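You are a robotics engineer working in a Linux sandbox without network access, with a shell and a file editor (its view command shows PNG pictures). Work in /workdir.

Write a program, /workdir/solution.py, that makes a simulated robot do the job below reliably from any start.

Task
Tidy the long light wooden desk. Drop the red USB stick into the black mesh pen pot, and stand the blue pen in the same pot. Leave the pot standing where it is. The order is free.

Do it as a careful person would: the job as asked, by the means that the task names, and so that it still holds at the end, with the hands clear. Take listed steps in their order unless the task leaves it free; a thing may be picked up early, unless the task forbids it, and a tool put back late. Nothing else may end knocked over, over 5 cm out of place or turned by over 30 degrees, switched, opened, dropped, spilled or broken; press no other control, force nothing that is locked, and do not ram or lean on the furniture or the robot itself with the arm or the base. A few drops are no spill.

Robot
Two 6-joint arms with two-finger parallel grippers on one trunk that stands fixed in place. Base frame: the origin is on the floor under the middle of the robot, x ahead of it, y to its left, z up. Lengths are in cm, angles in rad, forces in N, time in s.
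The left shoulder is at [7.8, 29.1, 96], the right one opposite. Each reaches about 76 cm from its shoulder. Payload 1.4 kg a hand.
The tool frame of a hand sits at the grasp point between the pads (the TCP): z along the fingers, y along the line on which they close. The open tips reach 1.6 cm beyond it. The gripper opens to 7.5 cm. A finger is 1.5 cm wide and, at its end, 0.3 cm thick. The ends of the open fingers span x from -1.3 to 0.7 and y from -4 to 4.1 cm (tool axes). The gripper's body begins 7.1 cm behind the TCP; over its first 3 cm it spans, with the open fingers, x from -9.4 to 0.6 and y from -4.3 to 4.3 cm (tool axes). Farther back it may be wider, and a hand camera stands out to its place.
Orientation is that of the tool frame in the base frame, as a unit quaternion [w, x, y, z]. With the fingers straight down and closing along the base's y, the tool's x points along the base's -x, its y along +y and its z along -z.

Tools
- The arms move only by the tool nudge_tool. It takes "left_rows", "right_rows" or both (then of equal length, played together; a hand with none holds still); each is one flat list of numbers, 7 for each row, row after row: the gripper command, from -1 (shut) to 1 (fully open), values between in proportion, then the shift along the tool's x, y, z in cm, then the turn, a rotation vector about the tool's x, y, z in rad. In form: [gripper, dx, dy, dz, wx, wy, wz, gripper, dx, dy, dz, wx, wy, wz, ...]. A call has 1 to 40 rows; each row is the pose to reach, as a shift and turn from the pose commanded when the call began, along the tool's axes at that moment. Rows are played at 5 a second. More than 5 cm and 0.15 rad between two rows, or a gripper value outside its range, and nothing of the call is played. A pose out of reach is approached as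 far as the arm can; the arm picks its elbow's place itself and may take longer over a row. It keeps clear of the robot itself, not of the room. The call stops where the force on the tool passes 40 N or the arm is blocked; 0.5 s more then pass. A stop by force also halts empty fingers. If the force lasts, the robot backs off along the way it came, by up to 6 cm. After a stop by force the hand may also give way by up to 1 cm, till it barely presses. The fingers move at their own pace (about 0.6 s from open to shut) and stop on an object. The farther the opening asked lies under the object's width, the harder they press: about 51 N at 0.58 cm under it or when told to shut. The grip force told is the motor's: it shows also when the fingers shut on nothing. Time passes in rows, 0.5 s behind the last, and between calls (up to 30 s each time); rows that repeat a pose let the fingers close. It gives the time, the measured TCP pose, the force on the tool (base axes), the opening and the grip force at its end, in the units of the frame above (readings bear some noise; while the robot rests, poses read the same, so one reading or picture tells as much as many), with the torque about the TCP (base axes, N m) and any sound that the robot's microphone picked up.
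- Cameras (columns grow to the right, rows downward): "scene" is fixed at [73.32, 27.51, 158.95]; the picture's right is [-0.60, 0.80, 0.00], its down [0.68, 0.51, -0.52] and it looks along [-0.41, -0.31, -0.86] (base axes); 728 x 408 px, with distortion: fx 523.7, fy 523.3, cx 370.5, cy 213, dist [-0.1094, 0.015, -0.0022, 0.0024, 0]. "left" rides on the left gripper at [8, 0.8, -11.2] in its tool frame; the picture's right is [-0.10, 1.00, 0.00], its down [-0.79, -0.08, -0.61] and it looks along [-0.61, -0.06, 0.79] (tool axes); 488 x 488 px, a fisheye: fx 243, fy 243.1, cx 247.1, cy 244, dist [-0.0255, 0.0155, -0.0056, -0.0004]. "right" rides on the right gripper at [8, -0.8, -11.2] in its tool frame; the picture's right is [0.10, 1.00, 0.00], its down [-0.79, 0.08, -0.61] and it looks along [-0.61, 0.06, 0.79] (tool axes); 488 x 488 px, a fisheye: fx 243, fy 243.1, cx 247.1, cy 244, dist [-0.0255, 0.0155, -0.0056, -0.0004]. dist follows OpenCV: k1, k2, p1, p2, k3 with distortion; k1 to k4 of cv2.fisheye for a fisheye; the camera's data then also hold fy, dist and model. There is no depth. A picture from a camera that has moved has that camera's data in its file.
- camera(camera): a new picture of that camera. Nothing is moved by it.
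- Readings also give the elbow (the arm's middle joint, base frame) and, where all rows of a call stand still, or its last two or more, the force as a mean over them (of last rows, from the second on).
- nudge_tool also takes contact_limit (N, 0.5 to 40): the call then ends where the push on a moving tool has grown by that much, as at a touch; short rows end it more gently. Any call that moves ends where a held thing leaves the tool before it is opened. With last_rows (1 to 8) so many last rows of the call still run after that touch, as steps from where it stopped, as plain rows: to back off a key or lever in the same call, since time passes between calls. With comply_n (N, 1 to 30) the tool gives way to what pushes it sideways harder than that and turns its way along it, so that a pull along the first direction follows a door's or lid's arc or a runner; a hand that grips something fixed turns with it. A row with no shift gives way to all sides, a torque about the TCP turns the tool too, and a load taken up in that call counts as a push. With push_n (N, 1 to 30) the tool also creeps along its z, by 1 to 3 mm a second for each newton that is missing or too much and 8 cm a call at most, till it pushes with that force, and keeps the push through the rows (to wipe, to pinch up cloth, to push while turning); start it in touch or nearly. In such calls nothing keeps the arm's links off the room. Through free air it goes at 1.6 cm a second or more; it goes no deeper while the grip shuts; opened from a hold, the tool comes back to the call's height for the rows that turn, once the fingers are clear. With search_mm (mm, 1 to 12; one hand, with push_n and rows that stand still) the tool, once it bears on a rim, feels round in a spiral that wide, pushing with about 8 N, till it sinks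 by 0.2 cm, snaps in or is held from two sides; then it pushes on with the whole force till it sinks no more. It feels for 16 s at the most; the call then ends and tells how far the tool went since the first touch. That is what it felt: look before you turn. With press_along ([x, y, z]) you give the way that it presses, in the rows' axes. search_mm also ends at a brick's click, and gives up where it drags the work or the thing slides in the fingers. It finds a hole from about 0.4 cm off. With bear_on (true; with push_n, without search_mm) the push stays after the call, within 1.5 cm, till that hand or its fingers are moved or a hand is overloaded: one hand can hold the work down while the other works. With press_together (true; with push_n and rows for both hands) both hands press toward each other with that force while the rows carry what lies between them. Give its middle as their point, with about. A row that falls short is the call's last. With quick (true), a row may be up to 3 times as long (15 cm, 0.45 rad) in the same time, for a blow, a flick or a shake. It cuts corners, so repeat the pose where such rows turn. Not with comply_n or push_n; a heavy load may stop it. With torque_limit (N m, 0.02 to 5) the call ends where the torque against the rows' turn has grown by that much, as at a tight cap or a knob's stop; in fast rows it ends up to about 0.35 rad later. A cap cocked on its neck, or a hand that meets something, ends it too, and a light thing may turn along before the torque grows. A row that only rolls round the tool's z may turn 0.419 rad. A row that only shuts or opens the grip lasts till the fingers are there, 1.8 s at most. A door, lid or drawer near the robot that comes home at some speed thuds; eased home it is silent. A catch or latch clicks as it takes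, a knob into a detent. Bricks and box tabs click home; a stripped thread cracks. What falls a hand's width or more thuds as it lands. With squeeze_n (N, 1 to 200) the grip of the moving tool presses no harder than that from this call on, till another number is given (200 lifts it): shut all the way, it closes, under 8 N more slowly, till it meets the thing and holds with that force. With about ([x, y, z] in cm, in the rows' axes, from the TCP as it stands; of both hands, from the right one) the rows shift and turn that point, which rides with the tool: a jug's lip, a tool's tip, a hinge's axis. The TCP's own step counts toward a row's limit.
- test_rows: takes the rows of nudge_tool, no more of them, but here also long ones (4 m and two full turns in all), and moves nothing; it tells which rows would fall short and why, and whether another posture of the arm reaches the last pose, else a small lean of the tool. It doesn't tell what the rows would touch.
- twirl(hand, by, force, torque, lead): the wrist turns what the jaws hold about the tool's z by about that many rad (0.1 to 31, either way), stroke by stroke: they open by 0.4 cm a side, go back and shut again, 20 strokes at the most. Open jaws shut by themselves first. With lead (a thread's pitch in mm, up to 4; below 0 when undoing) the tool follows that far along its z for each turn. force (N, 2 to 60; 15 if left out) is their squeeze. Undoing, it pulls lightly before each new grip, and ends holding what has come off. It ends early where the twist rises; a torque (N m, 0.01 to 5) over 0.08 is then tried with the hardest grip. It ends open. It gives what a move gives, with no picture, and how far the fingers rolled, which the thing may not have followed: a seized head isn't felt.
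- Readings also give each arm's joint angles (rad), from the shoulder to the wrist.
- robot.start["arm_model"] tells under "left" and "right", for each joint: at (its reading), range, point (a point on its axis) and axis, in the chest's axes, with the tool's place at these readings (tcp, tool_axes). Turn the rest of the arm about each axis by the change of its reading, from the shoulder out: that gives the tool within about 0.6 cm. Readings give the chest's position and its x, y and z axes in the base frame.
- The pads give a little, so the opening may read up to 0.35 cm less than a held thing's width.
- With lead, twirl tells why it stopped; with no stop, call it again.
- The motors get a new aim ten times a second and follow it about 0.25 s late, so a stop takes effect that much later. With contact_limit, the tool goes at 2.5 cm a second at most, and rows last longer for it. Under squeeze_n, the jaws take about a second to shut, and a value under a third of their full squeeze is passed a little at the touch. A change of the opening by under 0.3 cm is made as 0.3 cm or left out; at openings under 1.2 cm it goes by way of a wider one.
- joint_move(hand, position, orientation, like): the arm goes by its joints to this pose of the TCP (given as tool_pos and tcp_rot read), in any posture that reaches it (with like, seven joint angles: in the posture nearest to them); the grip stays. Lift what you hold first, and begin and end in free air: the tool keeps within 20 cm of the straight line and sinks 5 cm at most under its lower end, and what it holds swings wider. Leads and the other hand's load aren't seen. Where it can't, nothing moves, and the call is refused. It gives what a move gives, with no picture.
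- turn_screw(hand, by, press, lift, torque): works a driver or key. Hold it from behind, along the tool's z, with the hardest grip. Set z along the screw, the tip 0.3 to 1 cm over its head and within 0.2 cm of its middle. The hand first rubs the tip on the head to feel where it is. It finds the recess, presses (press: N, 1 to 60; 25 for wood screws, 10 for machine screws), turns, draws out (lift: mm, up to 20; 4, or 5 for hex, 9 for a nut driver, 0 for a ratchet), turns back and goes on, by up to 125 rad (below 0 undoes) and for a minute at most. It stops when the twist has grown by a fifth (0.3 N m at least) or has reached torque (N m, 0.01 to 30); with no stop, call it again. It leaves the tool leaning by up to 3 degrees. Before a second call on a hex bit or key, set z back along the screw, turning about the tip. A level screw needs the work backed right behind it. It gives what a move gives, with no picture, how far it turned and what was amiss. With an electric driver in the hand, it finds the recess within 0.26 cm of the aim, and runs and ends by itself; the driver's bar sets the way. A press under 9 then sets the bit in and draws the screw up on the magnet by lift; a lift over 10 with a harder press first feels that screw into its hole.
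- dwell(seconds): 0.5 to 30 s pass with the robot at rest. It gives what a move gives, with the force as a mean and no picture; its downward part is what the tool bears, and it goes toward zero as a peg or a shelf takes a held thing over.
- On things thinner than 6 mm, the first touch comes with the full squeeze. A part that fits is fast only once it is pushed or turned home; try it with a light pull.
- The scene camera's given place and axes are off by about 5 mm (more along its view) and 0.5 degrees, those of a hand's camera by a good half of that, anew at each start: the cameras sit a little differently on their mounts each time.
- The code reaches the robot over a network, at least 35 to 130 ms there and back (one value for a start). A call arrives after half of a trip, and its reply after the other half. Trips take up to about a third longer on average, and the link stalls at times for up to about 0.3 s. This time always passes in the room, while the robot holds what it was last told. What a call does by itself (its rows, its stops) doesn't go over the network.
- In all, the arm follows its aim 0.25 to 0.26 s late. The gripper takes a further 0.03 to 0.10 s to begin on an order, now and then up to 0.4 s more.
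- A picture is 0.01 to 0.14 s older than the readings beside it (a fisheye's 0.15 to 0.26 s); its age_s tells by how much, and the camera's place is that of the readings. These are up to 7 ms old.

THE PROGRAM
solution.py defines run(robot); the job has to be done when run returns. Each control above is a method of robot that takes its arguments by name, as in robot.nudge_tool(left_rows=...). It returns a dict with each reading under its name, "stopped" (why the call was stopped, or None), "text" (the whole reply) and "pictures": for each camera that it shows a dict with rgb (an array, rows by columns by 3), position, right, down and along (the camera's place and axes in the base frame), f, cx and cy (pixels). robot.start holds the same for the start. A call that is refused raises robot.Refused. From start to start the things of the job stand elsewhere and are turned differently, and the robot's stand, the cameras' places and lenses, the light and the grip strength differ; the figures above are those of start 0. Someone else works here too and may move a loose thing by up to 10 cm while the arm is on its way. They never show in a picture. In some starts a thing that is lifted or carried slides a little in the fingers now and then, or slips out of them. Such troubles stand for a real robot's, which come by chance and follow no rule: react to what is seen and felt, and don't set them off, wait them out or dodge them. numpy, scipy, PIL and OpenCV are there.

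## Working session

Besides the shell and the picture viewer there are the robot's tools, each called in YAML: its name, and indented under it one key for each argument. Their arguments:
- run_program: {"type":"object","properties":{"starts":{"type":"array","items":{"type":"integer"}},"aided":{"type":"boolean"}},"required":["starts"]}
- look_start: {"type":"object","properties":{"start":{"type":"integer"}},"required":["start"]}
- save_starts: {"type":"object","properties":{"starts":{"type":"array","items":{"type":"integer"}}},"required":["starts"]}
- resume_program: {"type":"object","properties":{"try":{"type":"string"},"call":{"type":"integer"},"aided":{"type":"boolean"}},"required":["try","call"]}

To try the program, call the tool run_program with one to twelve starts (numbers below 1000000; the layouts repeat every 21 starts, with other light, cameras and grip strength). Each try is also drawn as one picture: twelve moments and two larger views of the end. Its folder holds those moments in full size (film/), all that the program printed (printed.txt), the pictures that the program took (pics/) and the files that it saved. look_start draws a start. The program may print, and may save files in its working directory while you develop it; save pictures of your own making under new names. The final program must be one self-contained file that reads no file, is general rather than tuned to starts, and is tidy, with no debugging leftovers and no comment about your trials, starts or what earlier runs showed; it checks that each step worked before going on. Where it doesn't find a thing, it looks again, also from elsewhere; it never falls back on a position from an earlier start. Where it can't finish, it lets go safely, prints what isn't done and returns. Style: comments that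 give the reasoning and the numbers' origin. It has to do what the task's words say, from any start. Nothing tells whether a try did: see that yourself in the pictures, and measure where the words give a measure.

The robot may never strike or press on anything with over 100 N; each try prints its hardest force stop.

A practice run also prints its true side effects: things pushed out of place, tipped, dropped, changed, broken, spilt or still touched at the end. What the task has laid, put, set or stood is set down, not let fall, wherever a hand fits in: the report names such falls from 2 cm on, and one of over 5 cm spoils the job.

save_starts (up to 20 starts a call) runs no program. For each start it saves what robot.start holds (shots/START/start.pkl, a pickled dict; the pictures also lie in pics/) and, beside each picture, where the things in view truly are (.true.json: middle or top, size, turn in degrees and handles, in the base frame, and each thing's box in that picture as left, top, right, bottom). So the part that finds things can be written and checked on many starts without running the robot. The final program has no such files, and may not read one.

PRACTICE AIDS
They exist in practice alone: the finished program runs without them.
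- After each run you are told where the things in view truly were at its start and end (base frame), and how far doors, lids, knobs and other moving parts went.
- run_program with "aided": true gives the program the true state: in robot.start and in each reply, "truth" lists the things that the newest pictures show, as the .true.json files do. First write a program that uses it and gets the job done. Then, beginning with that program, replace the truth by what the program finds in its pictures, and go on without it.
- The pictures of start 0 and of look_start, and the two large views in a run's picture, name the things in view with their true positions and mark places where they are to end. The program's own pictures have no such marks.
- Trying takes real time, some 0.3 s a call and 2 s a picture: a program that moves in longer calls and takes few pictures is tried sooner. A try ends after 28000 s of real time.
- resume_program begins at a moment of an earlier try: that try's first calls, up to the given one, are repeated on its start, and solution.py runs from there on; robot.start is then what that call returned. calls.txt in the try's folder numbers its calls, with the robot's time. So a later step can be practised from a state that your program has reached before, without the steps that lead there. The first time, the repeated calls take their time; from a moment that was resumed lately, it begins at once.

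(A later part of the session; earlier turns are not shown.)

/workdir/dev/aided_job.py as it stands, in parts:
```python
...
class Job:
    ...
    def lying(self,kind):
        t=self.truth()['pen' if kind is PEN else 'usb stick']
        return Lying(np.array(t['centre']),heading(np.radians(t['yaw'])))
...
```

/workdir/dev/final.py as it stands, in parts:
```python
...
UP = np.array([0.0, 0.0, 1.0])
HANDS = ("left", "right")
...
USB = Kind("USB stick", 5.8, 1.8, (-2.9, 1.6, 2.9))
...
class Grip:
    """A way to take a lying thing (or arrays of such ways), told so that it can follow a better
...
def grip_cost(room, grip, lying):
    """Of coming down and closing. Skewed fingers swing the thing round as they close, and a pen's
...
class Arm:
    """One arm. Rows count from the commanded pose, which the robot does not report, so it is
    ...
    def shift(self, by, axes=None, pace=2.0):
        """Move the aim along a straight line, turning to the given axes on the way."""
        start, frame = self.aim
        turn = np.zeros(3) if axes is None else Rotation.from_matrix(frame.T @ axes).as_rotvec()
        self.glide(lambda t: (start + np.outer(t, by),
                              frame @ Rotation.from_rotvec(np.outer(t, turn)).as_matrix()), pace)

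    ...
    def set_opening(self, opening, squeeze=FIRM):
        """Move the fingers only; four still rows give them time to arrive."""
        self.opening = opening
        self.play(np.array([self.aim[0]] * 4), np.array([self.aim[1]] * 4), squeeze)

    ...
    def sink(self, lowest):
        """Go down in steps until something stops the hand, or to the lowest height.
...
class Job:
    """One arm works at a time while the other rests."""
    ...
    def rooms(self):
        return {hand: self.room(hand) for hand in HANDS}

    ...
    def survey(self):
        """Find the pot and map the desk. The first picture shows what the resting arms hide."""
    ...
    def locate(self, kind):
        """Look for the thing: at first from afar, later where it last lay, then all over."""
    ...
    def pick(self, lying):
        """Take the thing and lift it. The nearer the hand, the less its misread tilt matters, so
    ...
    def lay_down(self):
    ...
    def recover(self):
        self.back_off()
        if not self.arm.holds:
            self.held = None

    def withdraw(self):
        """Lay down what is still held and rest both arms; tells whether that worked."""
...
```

```bash
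cd /workdir/dev && cat p4_move.py p5_job.py
```

```text
# ------------------------------------------------------------------ moving

class Link:
    """The robot, with its newest readings."""

    def __init__(self, robot):
        self.robot = robot
        self.reading = robot.start
        self.wood = {camera: wood_tone(robot.start["pictures"][camera]) for camera in CAMERAS}

    def nudge(self, hand, rows, squeeze):
        try:
            self.reading = self.robot.nudge_tool(**{hand + "_rows": rows}, squeeze_n=squeeze)
        except self.robot.Refused as refusal:
            raise Setback(f"a move was refused ({refusal})") from refusal

    def picture(self, camera, reply=None):
        """A new picture, or the one in an earlier reply."""
        reply = reply or self.robot.camera(camera=camera)
        return View(reply["pictures"][camera], self.wood[camera])


class Arm:
    """One arm. Rows count from the commanded pose, which the robot does not report, so it is
    tracked here as aim; the soft joints leave the tool up to a centimetre from it."""

    GENTLE, FIRM = 6.0, 200.0  # squeezes in N: under 8 the fingers close slowly, 200 is no limit

    def __init__(self, link, hand):
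        self.link, self.hand = link, hand
        start = link.robot.start
        self.linkage = Linkage(start["arm_model"][hand], np.array(start["chest position"]))
        self.aim = self.pose
        self.opening = self.width
        self.bad_postures = []

    @property
    def pose(self):
        w, x, y, z = self.link.reading[self.hand + "_tcp_rot"]
        return (np.array(self.link.reading[self.hand + "_tool_pos"], float),
                Rotation.from_quat([x, y, z, w]).as_matrix())

    @property
    def width(self):
        return self.link.reading[self.hand + "_width"]

    @property
    def holds(self):
        """Shut on nothing, the fingers read under 0.2 cm; on the pen or a stick, 0.7 at least."""
        return self.opening == 0 and self.width > 0.5

    @property
    def upward_force(self):
        return self.link.reading[self.hand + "_contact_force"][2]

    @property
    def angles(self):
        """Of the measured pose, or of the nearest in reach: the model's arm may be a little short."""
        pos, axes = self.pose
        nearer = pos + np.outer(np.arange(0, 3, 0.2), unit(self.linkage.foot - pos))
        angles = self.linkage.inverse(nearer, np.broadcast_to(axes, (len(nearer), 3, 3)))
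        return angles[np.argmax(~np.isnan(angles).any(axis=1))]

    def look(self):
        return self.link.picture(self.hand)

    def hindered(self, why):
        """A setback for which the arm's posture may be to blame."""
        self.bad_postures.append(self.angles)
        return Setback(why)

    def play(self, positions, axes, squeeze=FIRM):
        """Pass through these poses, one a row."""
        gripper = float(np.clip(2 * self.opening / FULL_OPENING - 1, -1, 1))
        while len(positions):
            pos, frame = self.aim
            turns = Rotation.from_matrix(frame.T @ axes).as_rotvec()
            # Rotation vectors grow unevenly toward half a turn, so a long turn takes two calls.
            count = min([40, len(positions), *np.flatnonzero(np.linalg.norm(turns, axis=1) > 2.0)])
            rows = np.column_stack([np.full(len(turns), gripper), (positions - pos) @ frame, turns])
            self.link.nudge(self.hand, rows[:count].ravel().tolist(), squeeze)
            self.aim = positions[count - 1], axes[count - 1]
            positions, axes = positions[count:], axes[count:]
            stopped = self.link.reading["stopped"]
            if stopped or np.linalg.norm(self.pose[0] - self.aim[0]) > 3.5:
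                self.aim = self.pose  # a stop or a row that falls short resets the commanded pose
                if "left the tool" in str(stopped):
                    raise Setback("it slipped out of the fingers")
                raise self.hindered(f"the {self.hand} arm did not get through its move ({stopped})")

    def glide(self, pose_at, pace):
        """Follow pose_at(0..1), easing in and out, at up to pace cm and 0.1 rad a row."""
        fine = np.linspace(0, 1, 60)
        positions, axes = pose_at(fine)
        turns = Rotation.from_matrix(np.swapaxes(axes[:-1], 1, 2) @ axes[1:]).magnitude()
        rows = np.maximum(np.linalg.norm(np.diff(positions, axis=0), axis=1) / pace, turns / 0.1)
        spent = np.concatenate([[0], np.cumsum(rows + 1e-9)])
        count = int(np.ceil(1.3 * spent[-1]))
        t = np.arange(1, count + 1) / count
        eased = t - 0.3 * np.sin(2 * np.pi * t) / (2 * np.pi)
        self.play(*pose_at(np.interp(eased * spent[-1], spent, fine)))

    def shift(self, by, axes=None, pace=2.0):
        """Move the aim along a straight line, turning to the given axes on the way."""
        start, frame = self.aim
        turn = np.zeros(3) if axes is None else Rotation.from_matrix(frame.T @ axes).as_rotvec()
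        self.glide(lambda t: (start + np.outer(t, by),
                              frame @ Rotation.from_rotvec(np.outer(t, turn)).as_matrix()), pace)

    def steer(self, pos, axes=None, within=np.inf, pace=2.0):
        """Bring the measured position there, moving the aim by what is missing, and correct it
        until the level error is within the bound; friction allows about 0.2 cm."""
        for _ in range(4):
            self.shift(pos - self.pose[0], axes, pace)
            miss = pos - self.pose[0]
            if np.hypot(*miss[:2]) < within and abs(miss[2]) < 2 * within:
                return

    def travel(self, room, goal, load=None):
        """Go to the goal's angles by joint moves, by way of higher poses if that gives more room."""
        start = self.linkage.inverse(*self.aim)
        if np.isnan(start).any():
            start = self.angles

        def raised(angles, by):
            pos, axes, _ = self.linkage.forward(angles)
            return self.linkage.inverse(pos + by * UP, axes)

        def along(stops, t):
            return np.column_stack([np.interp(t, np.linspace(0, 1, len(stops)), joint)
                                    for joint in np.transpose(stops)])

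        def costs(stops):
            return room.cost(along(stops, np.linspace(0, 1, 12 * len(stops))[1:]), load)

        def rating(stops):
            """The mean tells ways apart whose worst moment is their common start or goal."""
            each = costs(stops)
            return each.max() + 3 * each.mean() + 0.1 * len(stops)

        ways = [[start, goal], [start, resting(self.hand), goal]]
        for by in (4.0, 8.0, 14.0):
            ways += [[start, raised((start + goal) / 2, by), goal],
                     [start, raised(start, by), raised(goal, by), goal]]
        way = min(ways, key=rating)
        # An arm that already stands too near something may still move away from it.
        if costs(way).max() >= FORBIDDEN + room.cost(start, load):
            self.bad_postures.append(goal)
            raise Setback(f"there is no clear way for the {self.hand} arm")
        self.glide(lambda t: self.linkage.forward(along(way, t))[:2], pace=3.5)

    def set_opening(self, opening, squeeze=FIRM):
        """Move the fingers only; four still rows give them time to arrive."""
        self.opening = opening
        self.play(np.array([self.aim[0]] * 4), np.array([self.aim[1]] * 4), squeeze)

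    def close(self):
        """Gently at first, so that the thing is eased between the pads and not flicked."""
        self.set_opening(0.0, self.GENTLE)
        self.set_opening(0.0)

    def sink(self, lowest):
        """Go down in steps until something stops the hand, or to the lowest height.

        Joint friction swamps a light force, but the height tells: two steps of 0.4 cm that the
        hand does not follow are a touch of some 5 N. A folded arm is so much stiffer that one
        such step shows plainly in the force."""
        stalls = 0
        for _ in range(10):
            height, push = self.pose[0][2], self.upward_force
            if height < lowest:
                return
            self.shift(-0.4 * UP)
            stalls = stalls + 1 if height - self.pose[0][2] < 0.1 else 0
            if stalls == 2 or (stalls == 1 and self.upward_force > push + 5.0):
                return

    def touch_down(self, expected_z):
        """Rest the fingertips on the desk. Heights are read to some millimetres, and tilted open
        fingers touch up to 0.7 cm early."""
        above = self.pose[0][2] - expected_z
        if above > 1.0:
            self.shift((0.5 - above) * UP, pace=0.8)
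        self.sink(expected_z - 0.8)
        if self.pose[0][2] > expected_z + 1.5:
            raise self.hindered("the hand did not get down to the desk")


# ------------------------------------------------------------------ the job

ROUNDS = 12  # for each thing; every slip, and every time that it is moved, costs one
# A close look takes in some 30 cm round its spot, so these cover all that the arms reach.
SEARCH_SPOTS = [np.array([x, y, DESK_Z]) for x in (48.0, 28.0) for y in (0.0, -25.0, 25.0)]


def agree(a, b, distance, degrees):
    """Whether two sightings of a lying thing differ by less than that."""
    return apart(a.centre, b.centre) < distance and abs(dot(a.axis, b.axis)) > np.cos(np.radians(degrees))


class Job:
    """One arm works at a time while the other rests."""

    def __init__(self, robot):
        self.link = Link(robot)
        self.arms = {hand: Arm(self.link, hand) for hand in HANDS}
        self.arm = self.arms["left"]  # the one at work
        self.pot = None  # the middle of its rim
        self.desk = None
        self.held = None
        self.last_seen = None  # where the thing in work last lay
        self.maybe_in_pot = False

    def room(self, hand):
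        """The surroundings of this arm, with the other at rest."""
        arm, other = self.arms[hand], self.arms[HANDS[hand == "left"]]
        return Surroundings(arm.linkage, other.linkage.spheres(resting(other.hand)),
                            self.pot, self.desk, arm.bad_postures)

    def rooms(self):
        return {hand: self.room(hand) for hand in HANDS}

    def rest(self, hands=HANDS):
        for hand in hands:
            if not np.allclose(self.arms[hand].angles, resting(hand), atol=0.1):
                self.arm = self.arms[hand]
                self.arm.travel(self.room(hand), resting(hand))

    def go(self, hand, angles):
        self.rest(set(HANDS) - {hand})
        self.arm = self.arms[hand]
        self.arm.travel(self.room(hand), angles, self.held and self.held.points)

    def go_to_pose(self, hand, pos, axes):
        self.go(hand, self.arms[hand].linkage.inverse(pos, axes))

    def back_off(self):
        """Straight up, the way the hand came down, until it and its load are clear of the pot.
        A slip can stop this move too, so it is tried more than once."""
        for _ in range(3):
            points = HAND[:, :3] if self.held is None else np.vstack([HAND[:, :3], self.held.points])
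            missing = RIM_Z + 3.0 - to_base(*self.arm.pose, points)[:, 2].min()
            try:
                if missing > 1.0:
                    self.arm.shift(missing * UP)
                return
            except Setback as setback:
                print(f"Backing off: {setback}.")

    def look_closely(self, spot):
        """A picture of the spot by the hand that has the most room there, or None."""
        plans = {hand: plan_look(self.room(hand), spot) for hand in HANDS}
        hand = min(HANDS, key=lambda each: plans[each][1] + 0.5 * (each != self.arm.hand))
        if plans[hand][1] >= FORBIDDEN:
            return None
        self.go(hand, plans[hand][0])
        return self.arm.look()

    def close_looks(self, spots):
        return filter(None, map(self.look_closely, spots))

    def survey(self):
        """Find the pot and map the desk. The first picture shows what the resting arms hide."""
        self.rest()
        views = [self.link.picture(camera) for camera in CAMERAS]
        views.append(self.link.picture("scene", self.link.robot.start))
        fixed = [view for view in views if not view.fisheye]
        for view in chain(fixed, self.close_looks(SEARCH_SPOTS)):
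            pot = find_pot(view)
            if pot is not None:
                self.pot, self.desk = pot, Desk(views, pot)
                return
        raise Setback("the pot is nowhere to be seen")

    def sight_pot(self, view):
        """The rim as the hand's camera shows it, or None. Hand and scene camera disagree by up to
        3.5 cm; more means that the pot has been moved, and that the plan no longer holds."""
        rim = fit_pot(view, self.pot)
        if rim is not None and apart(rim, self.pot) > 5.0:
            self.pot[:2] = rim[:2]
            raise Setback("the pot is not where it was seen before")
        return rim

    def require_pot(self, view):
        """The same where the pot has to show. If it does not, the scene camera looks for it anew."""
        rim = view and self.sight_pot(view)
        if rim is None:
            elsewhere = find_pot(self.link.picture("scene"))
            self.pot = self.pot if elsewhere is None else elsewhere
            raise self.arm.hindered("the pot does not show from there")
        return rim

    def locate(self, kind):
        """Look for the thing: at first from afar, later where it last lay, then all over."""
        if self.last_seen is None:
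            self.rest()
            first = map(self.link.picture, CAMERAS)
        else:
            first = self.close_looks([self.last_seen])
        for view in chain(first, self.close_looks(SEARCH_SPOTS)):
            lying = find_lying(view, kind)
            if lying:
                self.last_seen = lying.centre
                return lying
        self.last_seen = None
        raise Setback("it is nowhere to be seen")

    def sight_again(self, view, lying):
        seen = find_lying(view, lying.kind)
        if seen is None:
            raise self.arm.hindered("it does not show under the hand")
        self.last_seen = seen.centre
        return seen

    def hover(self, lying):
        """Bring a hand over the thing. Plan anew if its camera shows the thing elsewhere or the grip
        tighter than planned; each time less is asked, since no two looks agree fully."""
        for leeway in (0.5, 2.0, FORBIDDEN / 2):
            hand, grip = plan_grip(self.rooms(), lying)
            bearable = grip_cost(self.room(hand), grip, lying) + leeway
            pos, axes = grip.pose(lying)
            self.arms[hand].opening = grip.opening(lying.kind)
            self.go_to_pose(hand, pos + HIGH * UP, axes)
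            view, planned = self.arm.look(), lying
            lying = self.sight_again(view, planned)
            # Where the hand may meet the pot, one picture of both tells their distance best.
            rim = self.sight_pot(view) if apart(lying.centre, self.pot) < 20.0 else None
            if rim is not None:
                self.pot[:2] = rim[:2]
            if agree(lying, planned, 4.0, 20) and grip_cost(self.room(hand), grip, lying) < bearable:
                return grip, lying
        raise Setback("the looks do not agree on where it lies")

    def pick(self, lying):
        """Take the thing and lift it. The nearer the hand, the less its misread tilt matters, so
        the last aim is taken with the fingertips just over the thing."""
        grip, lying = self.hover(lying)
        arm, (pos, axes) = self.arm, grip.pose(lying)
        arm.steer(pos + (HIGH - 1.0) * UP, axes)
        arm.steer(pos + LOW * UP, within=0.4)
        from_above, lying = lying, self.sight_again(arm.look(), lying)
        if not agree(lying, from_above, 2.5, 15):
            raise Setback("it was moved while the hand came down")
        pos, axes = grip.pose(lying)
        arm.steer(pos + LOW * UP, axes, within=0.25)
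        arm.touch_down(pos[2])
        self.held = grip.held(lying)  # the fingers may have it even if their move is stopped
        arm.close()
        if not arm.holds or arm.width > grip.span(lying.kind) + 0.6:
            self.let_go()
            raise arm.hindered("the fingers did not close on it")
        arm.shift(plan_lift(self.room(arm.hand), pos, axes, self.held) - arm.aim[0])

    def check_hold(self):
        """Make sure that the thing is still held, and see how the pen sits in the fingers now."""
        if not self.arm.holds:
            raise Setback("it slipped out of the fingers")
        if self.held.kind is PEN:
            pen = pen_in_hand(self.arm.look(), self.arm.pose, self.held)
            if pen is None:
                self.regrip()
            self.held = pen

    def let_go(self):
        """Open just enough to free the thing, so that the fingers sweep against nothing."""
        self.arm.set_opening(self.arm.width + 1.3)
        self.held = None

    def lay_down(self):
        self.back_off()
        pos, axes = plan_lay_down(self.rooms(), self.arm.hand, self.held)
        self.go_to_pose(self.arm.hand, pos + HIGH * UP, axes)
        self.last_seen = pos + axes @ self.held.centre
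        self.arm.steer(pos + LOW * UP)
        self.arm.touch_down(pos[2])
        self.let_go()
        self.back_off()

    def regrip(self):
        self.lay_down()
        raise Setback("it was laid down for a better grip")

    def place(self):
        """Bring the held thing into the pot and let go. The pot is sighted by the camera of the
        same hand, so the hand's misreading drops out as the thing closes in on it."""
        arm = self.arm
        self.check_hold()
        planned = self.held
        axes, cost = plan_drop(self.room(arm.hand), planned)
        if cost >= FORBIDDEN:
            self.regrip()
        self.maybe_in_pot = True
        self.go_to_pose(arm.hand, *pot_look(planned, self.pot, axes))
        rim = self.require_pot(arm.look())
        rim[2] = max(rim[2], RIM_Z)  # seen from the side, a misread tilt may put it too low
        arm.steer(way_in(planned, rim, axes)[0], axes)
        self.check_hold()
        if abs(self.held.swing - planned.swing) > np.radians(12):  # it would lean against the wall
            raise Setback("it swung in the fingers")
        arm.steer(way_in(self.held, rim, arm.pose[1])[0], within=0.4)
        arm.steer(way_in(self.held, rim, arm.pose[1])[1])
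        # This close, the pot's foot may lie outside the picture and the rim show edge-on.
        from_afar, rim = rim, fit_pot(arm.look(), rim, spread=1.0, least=POT_SEEN / 2)
        if rim is None or apart(rim, from_afar) > 2.5:
            raise arm.hindered("it is not over the middle of the pot")
        _, part, last = way_in(self.held, rim, arm.pose[1])
        arm.steer(part, within=0.3)
        arm.steer(last + (1.5 if self.held.kind is PEN else 0.0) * UP, pace=1.0)
        if self.held.kind is PEN:  # it may meet the stick, up to 1.8 cm high, before the floor
            arm.sink(last[2] + 0.2)
        self.let_go()
        arm.shift(4.0 * UP - 6.0 * arm.aim[1][:, 2])  # back along the fingers, and up off the pen
        self.back_off()

    def shows_in_pot(self, kind):
        view = self.look_closely(self.pot - POT_HEIGHT / 2 * UP)
        return seen_in_pot(view, kind, self.require_pot(view))

    def put_in_pot(self, kind):
        """Work on the thing until it shows in the pot; tells whether it does."""
        self.last_seen, self.maybe_in_pot = None, False
        for _ in range(ROUNDS):
            try:
                if self.desk is None:
                    self.survey()
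                if self.held is None:
                    if self.maybe_in_pot and self.shows_in_pot(kind):
                        return True
                    self.pick(self.locate(kind))
                self.place()
            except Setback as setback:
                print(f"The {kind.name}: {setback}.")
                self.recover()
        return False

    def recover(self):
        self.back_off()
        if not self.arm.holds:
            self.held = None

    def withdraw(self):
        """Lay down what is still held and rest both arms; tells whether that worked."""
        for _ in range(3):
            try:
                if self.held:
                    self.lay_down()
                self.rest()
                return True
            except Setback as setback:
                print(f"Withdrawing: {setback}.")
                self.recover()
        return False


def run(robot):
    job = Job(robot)
    for kind in (USB, PEN):
        done = job.held is None and job.put_in_pot(kind)
        print(f"The {kind.name} is in the pot." if done else f"Not done: the {kind.name} is not in the pot.")
        if not job.withdraw():
            print("Not done: the hands are not clear.")
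```

```bash
cd /workdir && ls; ls runs 2>/dev/null | tail -30; cat dev/harness.py; cat dev/inject3.py; cat dev/build.sh; cat dev/t_411.py
```

```text
dev
pics
runs
shots
solution.py
start0
tbl.py
020_start402
020_start404
020_start405
020_start410
020_start411
020_start415
020_start418
020_start421
020_start426
020_start442
021_start406
021_start407
021_start408
021_start413
021_start414
021_start416
021_start417
021_start419
022_start411
022_start420
022_start423
022_start424
022_start428
022_start430
022_start431
022_start432
022_start453
022_start463
022_start474
022_start484


import pickle as _pickle, traceback as _tb, sys as _sys
class _Rec:
    def __init__(s, robot):
        s._r=robot; s.start=robot.start; s.Refused=robot.Refused; s.log=[]; s.tag=''; s.last=robot.start
        s.moves=[]; s.truth={}; s._t(robot.start)
        for c,p in robot.start['pictures'].items(): s._p(c,p,'start')
    def _t(s,r):
        for t in r.get('truth',[]) or []: s.truth[t['name']]=t
    def _p(s,c,p,tag):
        s.log.append(dict(tag=tag,cam=c,pic=p,truth=dict(s.truth),reading={k:v for k,v in s.last.items() if k not in('pictures','text','truth')}))
    def camera(s,camera):
        r=s._r.camera(camera=camera); s._t(r)
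        f=_sys._getframe(1); names=[]
        while f and len(names)<5: names.append(f.f_code.co_name); f=f.f_back
        s._p(camera,r['pictures'][camera],s.tag or '<'.join(names[1:])); return r
    def __getattr__(s,n):
        def call(**k):
            r=getattr(s._r,n)(**k); s._t(r)
            if 'left_tool_pos' in r: s.last=r
            f=_sys._getframe(1); names=[]
            while f and len(names)<8: names.append(f.f_code.co_name); f=f.f_back
            s.moves.append(('<'.join(x for x in names if x not in('nudge','play','glide','run','put_in_pot')),list(k)[0][:-5],{a:b for a,b in r.items() if a not in('pictures','text','truth')}))
            x=r['text'].split('chest axes')[-1].split('\n',1)[1:]
            if x and x[0].strip() and 'so far' not in x[0]: print('   [robot]',r.get('time'),x[0].strip()[:200])
            return r
        return call
_scores=[]; _climb=climb; _cur=[None]
def climb(*a):
    b,sc=_climb(*a); f=_sys._getframe(1); n=[]
    while f and len(n)<3: n.append(f.f_code.co_name); f=f.f_back
    k=_sys._getframe(1).f_locals.get('kind')
    _scores.append(('<'.join(n),k.name if k else '',float(sc),len(_cur[0].log)-1,b.tolist())); return b,sc
_run=run
def run(robot):
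    rec=_cur[0]=_Rec(robot)
    try: _run(rec)
    finally: _pickle.dump(rec.log,open('log.pkl','wb')); _pickle.dump((_scores,rec.moves),open('scores.pkl','wb'))

# fault injection: first grips forced to be endwise / strongly skewed
_pg=plan_grip; _picked={USB:0,PEN:0}; _pick=Job.pick; _mode=[0]
def pick(self,lying):
    _mode[0]=int(abs(self.link.robot.start['left_tool_pos'][0])*100)%2
    _pick(self,lying); _picked[lying.kind]+=1; print('picked',lying.kind.name,'width',self.arm.width)
Job.pick=pick
def plan_grip(rooms,lying):
    h,g=_pg(rooms,lying)
    if _picked[lying.kind]==0:
        sk=90 if lying.kind is USB and _mode[0]==0 else 40
        c=[(grip_cost(rooms[hh],g2,lying)[0]+abs(p-10)/40,hh,g2) for hh in HANDS for p in (-20,0,10,20) for s in (1,-1) for q in (sk,-sk) for g2 in [Grip(s*lying.axis,np.radians(p),0.0,np.radians(q),0.0)]]
        c=min(c,key=lambda x:x[0])
        if c[0]<3: print('forced',lying.kind.name,c[1],np.degrees([c[2].pitch,c[2].skew]).round()); return c[1:]
    return h,g
#!/bin/sh
cd /workdir/dev
cat p0_head.py p1_vision.py p2_arm.py p3_plan.py > vis.py; cp vis.py lib.py
cat vis.py p4_move.py p5_job.py > final.py
if [ "$1" = final ]; then cp final.py ../solution.py; else cat final.py harness.py > ../solution.py; fi
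python -m pyflakes final.py 2>/dev/null; python -c "import final"
from t_plan import *
j,T=job_for(12); rs=j.rooms()
ly=Lying(USB,np.array([62.0,-2.7,70.5]),heading(np.radians(-4)))
for h,room in rs.items():
    az,pitch,side,sl=grid(all_round(10),np.radians(np.arange(-60,21,5)),np.radians(np.arange(-18,19,6)),[-1,0,1,2])
    axes=tool_axes(az,pitch,side); spot=ly.centre+np.outer(sl,ly.axis)
    height=DESK_Z-to_base(np.zeros(3),axes,TIP_CORNERS)[...,2].min(axis=-1); f=axes[...,2]; pos=spot+f*((height-LYING_Z)/f[...,2])[...,None]
    c=descent_cost(room,pos,axes,4.5)
    ang=room.linkage.inverse(pos,axes); sp=room.linkage.spheres(ang,4.5); d=pot_distance(sp,j.pot)-RADII
    for smax in (0,6,12,18):
        m=np.where(abs(side)<=np.radians(smax)+.01,c,1e9)
        for i in np.argsort(m)[:4]: print(h,smax,round(c[i],1),np.degrees([az[i],pitch[i],side[i]]).round(),sl[i],'slack',room.linkage.slack(ang[i]).round(2),room.linkage.slack(room.linkage.inverse(pos[i]+12*UP,axes[i])).round(2),'pot',d[i].min().round(1),d[i].argmin())
```

```bash
cd /workdir && cat runs/022_start411/printed.txt | head -40; ls runs/022_start411; cd dev; python moves.py 022_start411 0 60 2>&1 | head -70; cat moves.py; cat t_plan.py
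```

```text
The USB stick: it was moved while the hand came down.
The USB stick: the fingers did not close on it.
The USB stick: the fingers did not close on it.
The USB stick: the fingers did not close on it.
The USB stick: the fingers did not close on it.
The USB stick: the fingers did not close on it.
The USB stick: no hand has room to take it.
The USB stick: no hand has room to take it.
The USB stick: the looks do not agree on where it lies.
The USB stick: no hand has room to take it.
The USB stick: no hand has room to take it.
The USB stick: no hand has room to take it.
Not done: the USB stick is not in the pot.
The pen is in the pot.
calls.txt
film
film.png
log.pkl
pics
printed.txt
scores.pkl
solution.py
   2.2 l travel<rest<survey                            [29.   26.79 99.17] z [ 0.31 -0.21 -0.93] w 7.51 F [4.4, -1.8, 3.0] 
   4.4 r travel<rest<survey                            [ 29.34 -27.03  99.12] z [ 0.31  0.21 -0.93] w 7.51 F [3.7, -1.5, 3.9] 
   9.6 r travel<go<go_to_pose<hover<pick               [ 53.39 -11.94  84.3 ] z [ 0.16  0.11 -0.98] w 4.0 F [-5.6, -1.5, 0.1] 
  11.7 r shift<steer<pick                              [ 55.   -10.85  82.8 ] z [ 0.19  0.09 -0.98] w 4.0 F [8.9, 3.1, 1.4] 
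  13.5 r shift<steer<pick                              [ 55.   -11.14  74.6 ] z [ 0.19  0.09 -0.98] w 4.0 F [-4.1, -1.2, 3.8] 
  15.7 r shift<back_off<recover                        [ 54.49 -11.27  82.77] z [ 0.17  0.08 -0.98] w 4.0 F [-9.0, -2.7, -1.9] 
  21.1 r travel<go<look_closely<locate                 [ 48.13 -11.67  89.7 ] z [ 0.42  0.25 -0.87] w 4.0 F [-6.1, -3.2, -0.1] 
  24.4 r travel<go<go_to_pose<hover<pick               [56.82 -7.   84.52] z [ 0.23  0.37 -0.9 ] w 4.0 F [-12.8, -3.0, -1.3] 
  32.1 r travel<go<go_to_pose<hover<pick               [57.77 -6.65 84.45] z [ 0.29  0.36 -0.88] w 4.0 F [-15.8, -5.4, -1.5] 
  34.3 r shift<steer<pick                              [58.38 -5.8  83.02] z [ 0.3   0.37 -0.88] w 4.0 F [8.8, 3.2, 0.2] 
  36.1 r shift<steer<pick                              [58.18 -5.88 74.9 ] z [ 0.31  0.37 -0.88] w 4.0 F [7.3, 2.1, 0.5] 
  37.1 r shift<steer<pick                              [58.25 -6.58 74.01] z [ 0.31  0.36 -0.88] w 4.0 F [-3.4, -0.5, 1.5] 
  38.3 r shift<touch_down<pick                         [58.07 -6.62 72.36] z [ 0.31  0.36 -0.88] w 4.0 F [-6.8, -1.6, 2.2] 
  39.1 r shift<sink<touch_down<pick                    [58.07 -6.6  72.23] z [ 0.31  0.36 -0.88] w 4.0 F [-7.1, -2.9, 3.9] 
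  39.8 r shift<sink<touch_down<pick                    [58.09 -6.63 72.23] z [ 0.31  0.36 -0.88] w 4.0 F [-4.0, -2.8, 3.6] 
  40.6 r shift<sink<touch_down<pick                    [58.08 -6.6  72.19] z [ 0.3   0.36 -0.88] w 4.0 F [-12.3, -3.5, 6.4] 
  44.1 r set_opening<close<pick                        [59.12 -6.28 72.11] z [ 0.34  0.37 -0.87] w 0.0 F [-6.0, -2.5, 3.5] 
  45.5 r set_opening<close<pick                        [59.12 -6.28 72.11] z [ 0.34  0.37 -0.87] w 0.0 F [-4.5, -1.8, 3.9] 
  47.0 r set_opening<let_go<pick                       [58.99 -6.36 71.95] z [ 0.33  0.37 -0.87] w 1.29 F [-1.0, -0.3, 2.0] 
  49.2 r shift<back_off<recover                        [58.03 -6.75 81.72] z [ 0.29  0.36 -0.89] w 1.29 F [3.3, 1.0, -1.1] 
  55.0 r travel<go<look_closely<locate                 [ 49.59 -11.73  89.64] z [ 0.42  0.25 -0.87] w 1.29 F [-4.8, -2.7, -0.3] 
import pickle,sys,numpy as np,base
S,M=pickle.load(open(f'/workdir/runs/{sys.argv[1]}/scores.pkl','rb'))
t0,t1=map(float,sys.argv[2:4])
for n,h,r in M:
    if t0<=r['time']<=t1:
        p,R=base.pose(r,h); print(f"{r['time']:6.1f} {h[0]} {n:45s}",p,'z',R[:,2].round(2),'w',r[h+'_width'],'F',r[h+'_contact_force'],r['stopped'] or '')
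from final import *
from geo import load
import base,time,sys,glob,pickle,final
View=lambda p:final.View(p,wood_tone(p))
class R: pass
def job_for(i):
    s,T=load(i); r=R(); r.start=s; j=Job(r); T=T['scene']
    j.pot=np.array([*T['pen pot']['centre'][:2],RIM_Z]); V=[View(p) for p in s['pictures'].values()]
    for d in sorted(glob.glob('/workdir/runs/*')):
        if int(d.split('start')[-1])%21==i and '012' not in d[:18] and int(d[14:17])>=5:
            try: L=pickle.load(open(d+'/log.pkl','rb'))
            except Exception: continue
            es=[e for e in L if e['tag'].startswith('survey') or (e['tag']=='start' and e['cam']=='scene')]
            if len(es)>=4: V=[View(e['pic']) for e in es]
    j.desk=Desk(V,j.pot)
    return j,T
def one(i):
    j,T=job_for(i); rs=j.rooms(); t=time.time(); o=[]
    for k,n in ((USB,'usb stick'),(PEN,'pen')):
        ly=Lying(k,np.array(T[n]['centre']),heading(np.radians(T[n]['yaw'])))
        h,g=plan_grip(rs,ly); ax,c=plan_drop(rs[h],g.held(ly)); dc=descent_cost(rs[h],*[a[None] for a in g.pose(ly)])[0]
        p,a=plan_lay_down(rs,h,g.held(ly)); cen=p+a@g.held(ly).centre
        o.append(f"{h[0]} s{g.sense(ly):.0f} p{np.degrees(g.pitch):.0f} sd{np.degrees(g.side):.0f} sk{np.degrees(g.skew):.0f} sl{g.slide} c{dc:.2f} (drop {c:.2f} tilt {np.degrees(np.arccos(-ax[2,2])):.0f}) lay {cen[:2].round()}")
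    looks=[min(plan_look(r,sp)[1] for r in rs.values()) for sp in SEARCH_SPOTS]
    return f"{i} pot {j.pot[:2].round()} "+' | '.join(o)+f" looks {np.round(looks,1)}"
if __name__=='__main__':
    from multiprocessing import Pool
    print('\n'.join(Pool(2).map(one,range(21))))
```

```bash
cd /workdir/dev; cat t_none.py; cat none_b.txt | head -80; nproc; cat t_moved.py | head -40; head -50 moved_a.txt
```

```text
from t_plan import *
from multiprocessing import Pool
def f(i):
    j,T=job_for(i); rs=j.rooms(); rng=np.random.default_rng(i); out=[]
    for k,n in ((USB,'usb stick'),(PEN,'pen')):
        for mode in ('moved','by pot'):
            c=0
            while c<14:
                if mode=='moved': ly=Lying(k,np.array(T[n]['centre'])+rng.uniform(7,10)*heading(rng.uniform(0,6.3)),heading(np.radians(T[n]['yaw'])))
                else: ly=Lying(k,np.array([*j.pot[:2],70.5])+rng.uniform(5,13)*heading(rng.uniform(0,6.3)),heading(rng.uniform(0,6.3)))
                pts=ly.points
                if (apart(pts,j.pot)<4+k.width/2+.2).any(): continue
                if (Desk.read(j.desk.to_edge,pts)<=0).mean()>.3: continue
                c+=1
                try:
                    h,g=plan_grip(rs,ly); r=(h[0],round(float(grip_cost(rs[h],g,ly)[0]),1),*[round(np.degrees(a)) for a in (g.pitch,g.side,g.skew)],float(g.slide))
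                except Setback: r=None
                out.append((i,k.name,mode,(ly.centre-j.pot)[:2].round(1).tolist(),round(float(np.degrees(np.arctan2(ly.axis[1],ly.axis[0])))),round(float(apart(pts,j.pot).min()-4),1),r))
    return out
if __name__=='__main__':
    R=sum(Pool().map(f,range(21)),[]); pickle.dump(R,open('none.pkl','wb'))
    for k in(USB,PEN):
      for mode in ('moved','by pot'):
        rs=[r for r in R if r[1]==k.name and r[2]==mode]; print(k.name,mode,len(rs),'none',sum(r[6] is None for r in rs),'skews',[sum(r[6] is not None and abs(r[6][4])==a for r in rs) for a in (20,40,90)],'side>=18',sum(r[6] is not None and abs(r[6][3])>=18 for r in rs))
        for r in rs:
            if r[6] is None or abs(r[6][4])>20: print('  ',r)
USB stick moved 294 none 0 skews [27, 0, 1] side>=18 12
   (8, 'USB stick', 'moved', [-2.2, -5.7], -24, 2.1, ('r', 0.6, -40, 0, 90, 0.0))
USB stick by pot 294 none 13 skews [13, 3, 26] side>=18 13
   (0, 'USB stick', 'by pot', [6.4, -5.1], 82, 3.1, None)
   (0, 'USB stick', 'by pot', [-4.5, 3.0], 72, 1.2, ('l', 1.7, -45, 0, 90, 0.0))
   (0, 'USB stick', 'by pot', [-5.0, -2.8], 108, 1.6, ('l', 1.3, -45, 0, 90, 0.0))
   (1, 'USB stick', 'by pot', [-3.4, -4.3], -52, 1.3, ('r', 1.6, -45, 0, 90, 0.0))
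   (1, 'USB stick', 'by pot', [5.7, 3.2], -51, 2.4, ('r', 0.2, 5, 0, -90, 0.0))
   (1, 'USB stick', 'by pot', [-2.4, -4.6], -28, 1.2, ('r', 1.0, -40, 0, 90, 0.0))
   (2, 'USB stick', 'by pot', [-1.5, -5.1], 165, 1.3, ('r', 1.0, -40, 0, 90, 0.0))
   (2, 'USB stick', 'by pot', [2.6, -4.4], 36, 1.1, ('r', 0.5, 15, 0, 90, 0.0))
   (3, 'USB stick', 'by pot', [3.3, -5.9], -123, 2.0, ('r', 0.5, 10, 0, -90, 0.0))
   (4, 'USB stick', 'by pot', [1.1, 6.3], -13, 2.4, None)
   (4, 'USB stick', 'by pot', [8.7, -2.3], -34, 2.3, None)
   (4, 'USB stick', 'by pot', [8.1, 3.9], -107, 3.4, None)
   (4, 'USB stick', 'by pot', [-2.9, -5.2], 176, 1.3, ('r', 2.1, 20, 0, 90, 0.0))
   (7, 'USB stick', 'by pot', [4.9, -4.2], -128, 2.4, ('r', 0.2, 5, 0, -90, 0.0))
   (8, 'USB stick', 'by pot', [-0.3, 6.1], 23, 1.7, ('l', 1.6, -45, 0, 90, 0.0))
   (8, 'USB stick', 'by pot', [2.5, 5.7], 123, 1.2, None)
   (9, 'USB stick', 'by pot', [1.4, -6.3], -165, 2.4, ('r', 0.0, 10, 0, -90, 0.0))
   (11, 'USB stick', 'by pot', [6.6, 1.4], 72, 1.9, None)
   (11, 'USB stick', 'by pot', [-4.4, -3.2], -37, 1.2, ('l', 0.6, 15, 0, 90, 0.0))
   (11, 'USB stick', 'by pot', [5.7, 0.6], 106, 1.7, None)
   (13, 'USB stick', 'by pot', [-5.3, -1.9], 128, 1.4, ('l', 0.6, 15, 0, 90, 0.0))
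   (14, 'USB stick', 'by pot', [4.9, -3.7], 73, 1.8, ('r', 0.5, 10, 0, 90, 0.0))
   (14, 'USB stick', 'by pot', [6.1, -0.9], -108, 2.1, ('r', 0.1, 10, 0, -90, 0.0))
   (14, 'USB stick', 'by pot', [-9.1, 2.7], -153, 3.6, None)
   (14, 'USB stick', 'by pot', [-7.5, 0.1], 142, 1.5, None)
   (14, 'USB stick', 'by pot', [-6.8, 5.4], 8, 3.0, ('r', 1.1, 5, 0, -90, 0.0))
   (15, 'USB stick', 'by pot', [6.4, 1.6], 124, 2.2, None)
   (15, 'USB stick', 'by pot', [-4.0, -4.1], 126, 1.6, ('l', 1.1, 5, 0, -90, 0.0))
   (16, 'USB stick', 'by pot', [-9.0, -5.2], 28, 3.5, ('l', 0.8, 5, 12, 40, 0.0))
   (17, 'USB stick', 'by pot', [-3.5, 5.3], -137, 2.3, ('r', 0.0, 10, 0, 90, 0.0))
   (17, 'USB stick', 'by pot', [0.0, 5.7], 2, 1.7, ('l', 0.8, -40, 0, 90, 0.0))
   (18, 'USB stick', 'by pot', [-9.6, 7.2], -45, 5.2, ('r', 1.5, -10, -12, -40, 0.0))
   (18, 'USB stick', 'by pot', [6.0, 0.6], 69, 1.3, ('r', 0.9, 15, 0, 90, 0.0))
   (18, 'USB stick', 'by pot', [1.0, 6.6], 19, 1.9, ('r', 0.5, 10, 0, 90, 0.0))
   (19, 'USB stick', 'by pot', [2.7, -5.7], -171, 2.1, ('r', 0.2, 10, 0, -90, 0.0))
   (19, 'USB stick', 'by pot', [8.8, 2.1], -175, 2.2, ('r', 1.0, 0, -12, -40, 0.0))
   (19, 'USB stick', 'by pot', [5.3, 2.2], -61, 1.7, None)
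   (19, 'USB stick', 'by pot', [-1.0, -6.1], 159, 2.0, ('r', 1.0, -40, 0, -90, 0.0))
   (19, 'USB stick', 'by pot', [-2.7, -5.3], -24, 1.9, ('r', 0.6, -40, 0, -90, 0.0))
   (19, 'USB stick', 'by pot', [6.5, -2.0], -142, 1.6, ('r', 1.5, 5, 0, 90, 0.0))
   (20, 'USB stick', 'by pot', [5.7, -0.5], 105, 1.4, None)
   (20, 'USB stick', 'by pot', [5.1, -2.3], 72, 1.5, None)
pen moved 294 none 2 skews [21, 4, 0] side>=18 15
   (3, 'pen', 'moved', [-23.4, 14.5], -8, 17.2, ('l', 0.9, 20, -18, 40, 0.0))
   (3, 'pen', 'moved', [-17.8, 5.9], -8, 7.8, ('l', 0.1, 20, 6, 40, 0.0))
   (3, 'pen', 'moved', [-19.8, 6.3], -8, 9.8, ('r', 0.1, 20, -6, 40, 0.0))
   (3, 'pen', 'moved', [-23.1, 14.4], -8, 16.9, ('l', 0.7, 20, -18, 40, 0.0))
   (5, 'pen', 'moved', [-21.6, 29.9], 118, 25.9, None)
   (5, 'pen', 'moved', [-22.0, 29.4], 118, 25.8, None)
pen by pot 294 none 3 skews [24, 1, 0] side>=18 14
   (0, 'pen', 'by pot', [8.3, -1.7], -157, 0.8, None)
   (8, 'pen', 'by pot', [11.4, -1.2], 120, 5.3, ('r', 2.8, 20, -18, -40, 0.0))
   (18, 'pen', 'by pot', [-5.1, 1.7], 48, 0.9, None)
   (18, 'pen', 'by pot', [-7.0, -1.3], -39, 1.4, None)
2
from t_plan import *
from multiprocessing import Pool
def f(i):
    j,T=job_for(i); rs=j.rooms(); rng=np.random.default_rng(i); out=[]
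    for k,n in ((USB,'usb stick'),(PEN,'pen')):
        c=0
        while c<12:
            ly=Lying(k,np.array(T[n]['centre'])+rng.uniform(5,10)*heading(rng.uniform(0,6.3)),heading(np.radians(T[n]['yaw']+rng.uniform(-30,30))))
            pts=ly.centre+np.outer(np.linspace(-.5,.5,9)*k.length,ly.axis)
            if (apart(pts,j.pot)<4+k.width/2+.5).any(): continue
            if (Desk.read(j.desk.to_edge,pts)<=0).mean()>.3: continue
            c+=1
            try: h,g=plan_grip(rs,ly); cost=descent_cost(rs[h],*[a[None] for a in g.pose(ly)])[0]; dr=plan_drop(rs[h],g.held(ly))[1]
            except Setback: g=None
            out.append((i,k.name,ly.centre[:2].round(1).tolist(),round(float(np.degrees(np.arctan2(ly.axis[1],ly.axis[0])))),round(float(apart(pts,j.pot).min()),1),None if g is None else (h[0],round(float(cost),1),round(float(dr),1),round(np.degrees(g.pitch)),round(np.degrees(g.side)),round(np.degrees(g.skew)),float(g.slide))))
    return out
if __name__=='__main__':
    R=sum(Pool().map(f,range(21)),[])
    for k in(USB,PEN):
        rs=[r for r in R if r[1]==k.name]; print(k.name,len(rs),'none',sum(r[5] is None for r in rs),'skew',sum(r[5] is not None and r[5][5]!=0 for r in rs))
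        for r in rs:
            if r[5] is None or r[5][1]>1.5 or r[5][2]>100 or abs(r[5][4])>20: print('  ',r)
USB stick 252 none 0 skew 14
   (2, 'USB stick', [62.5, -10.6], 1, 19.4, ('r', 3.4, 0.5, -40, -12, 0, 0.0))
   (3, 'USB stick', [56.9, -9.7], -15, 15.2, ('r', 2.6, 0.2, 15, 0, -20, 0.0))
   (6, 'USB stick', [65.3, -26.6], 163, 19.1, ('r', 3.5, 0.5, -40, -12, 0, 0.0))
   (6, 'USB stick', [62.7, -22.1], 177, 15.0, ('r', 3.5, 0.5, -30, -12, 0, 0.0))
   (6, 'USB stick', [55.2, -19.6], -155, 8.0, ('r', 1.9, 0.4, -10, 0, 0, 0.0))
   (10, 'USB stick', [62.0, -3.7], -24, 7.2, ('r', 1.1, 0.7, -20, -24, 0, 0.0))
   (11, 'USB stick', [54.0, -12.2], -44, 11.8, ('r', 1.7, 0.4, -5, -12, 0, 0.0))
   (11, 'USB stick', [62.7, -8.1], -24, 16.3, ('r', 3.4, 0.2, 20, 12, -20, 0.0))
   (11, 'USB stick', [63.3, -8.3], -23, 16.9, ('r', 3.6, 0.2, 20, 12, -20, 0.0))
   (11, 'USB stick', [54.0, -6.3], -49, 8.0, ('r', 2.4, 0.3, 0, -12, 0, 0.0))
   (11, 'USB stick', [62.0, -4.2], -26, 14.6, ('l', 2.0, 0.5, -40, -6, -20, 0.0))
   (15, 'USB stick', [45.8, -10.4], 45, 6.3, ('r', 1.3, 0.5, -15, -24, 0, 0.0))
   (15, 'USB stick', [51.3, -7.5], -3, 7.1, ('r', 2.4, 0.3, 0, -12, 0, 0.0))
pen 252 none 0 skew 21
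   (1, 'pen', [55.9, 12.3], 144, 28.8, ('l', 0.1, 203.4, -5, -6, 0, 9.6))
   (1, 'pen', [58.4, 11.9], 125, 29.7, ('l', 0.0, 203.5, -10, -12, 0, 9.6))
   (3, 'pen', [27.2, -0.3], -12, 7.1, ('r', 0.2, 202.1, 15, 0, 0, 9.6))
   (3, 'pen', [25.8, -1.3], -35, 7.5, ('r', 0.3, 202.1, 5, 0, 0, 9.6))
   (12, 'pen', [63.1, 18.9], 143, 21.9, ('l', 0.2, 203.2, -15, -6, 0, 9.6))
   (12, 'pen', [70.3, 10.0], 91, 17.8, ('l', 0.9, 429.5, -45, -18, 20, 9.6))
   (12, 'pen', [67.7, 9.5], 135, 17.8, ('l', 0.0, 416.4, -35, -6, 0, 9.6))
   (12, 'pen', [71.2, 10.5], 100, 20.0, ('l', 1.0, 429.2, -45, -12, 20, 9.6))
```

```bash
cd /workdir/dev; cat > bench1.py <<'EOF'

# bench: tilted grips on the stick
_side=[24]; _mode=['A']; _pose=Grip.pose; _close=Arm.close
def plan_grip(rooms,lying):
    c=[(grip_cost(rooms[hh],g2,lying)[0]+abs(p+5)/40,hh,g2) for hh in HANDS for p in (-30,-20,-10,0,10) for s in (1,-1) for q in (1,-1) for g2 in [Grip(s*lying.axis,np.radians(p),np.radians(q*_side[0]),0.0,0.0)]]
    c=min(c,key=lambda x:x[0]); return c[1:]
def pose(self,lying):
    pos,axes=_pose(self,lying)
    if _mode[0] in 'BCD':
        y=axes[...,1]; pos=pos+1.5*y[...,2:]*y*np.array([1,1,0])   # toward the upper finger
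    return pos,axes
Grip.pose=pose
def close(self):
    tilt=abs(self.aim[1][2,1])
    z=[self.pose[0][2]]
    if _mode[0]=='B': self.shift(-2.0*tilt*UP)
    if _mode[0]=='C':
        self.set_opening(2.6,self.GENTLE); z.append(self.pose[0][2]); self.sink(self.pose[0][2]-1.0)
    z.append(self.pose[0][2])
    _close(self); z.append(self.pose[0][2]); print('   z',z,'w',self.width,'F',self.upward_force)
Arm.close=close
def run(robot):
    job=Job(robot); job.survey()
    k=int(abs(robot.start['left_tool_pos'][0])*100)%4
    order='ABCD'[k:]+'ABCD'[:k]
    for _side[0],_mode[0] in product((24,18),order):
        for _ in range(2):
            try:
                for a in job.arms.values(): a.bad_postures.clear()
                job.pick(job.locate(USB)); print('RESULT',_side[0],_mode[0],'ok',job.arm.width); job.lay_down(); break
            except Setback as s:
                print('RESULT',_side[0],_mode[0],s); job.recover()
                if job.held:
                    try: job.lay_down()
                    except Setback: job.recover()
                if 'close' in str(s) or 'slip' in str(s): break
    job.withdraw()
EOF
cat final.py bench1.py > ../solution.py; python -c "import sys; sys.path.insert(0,'..'); import solution"
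```

```text
(no output)
```

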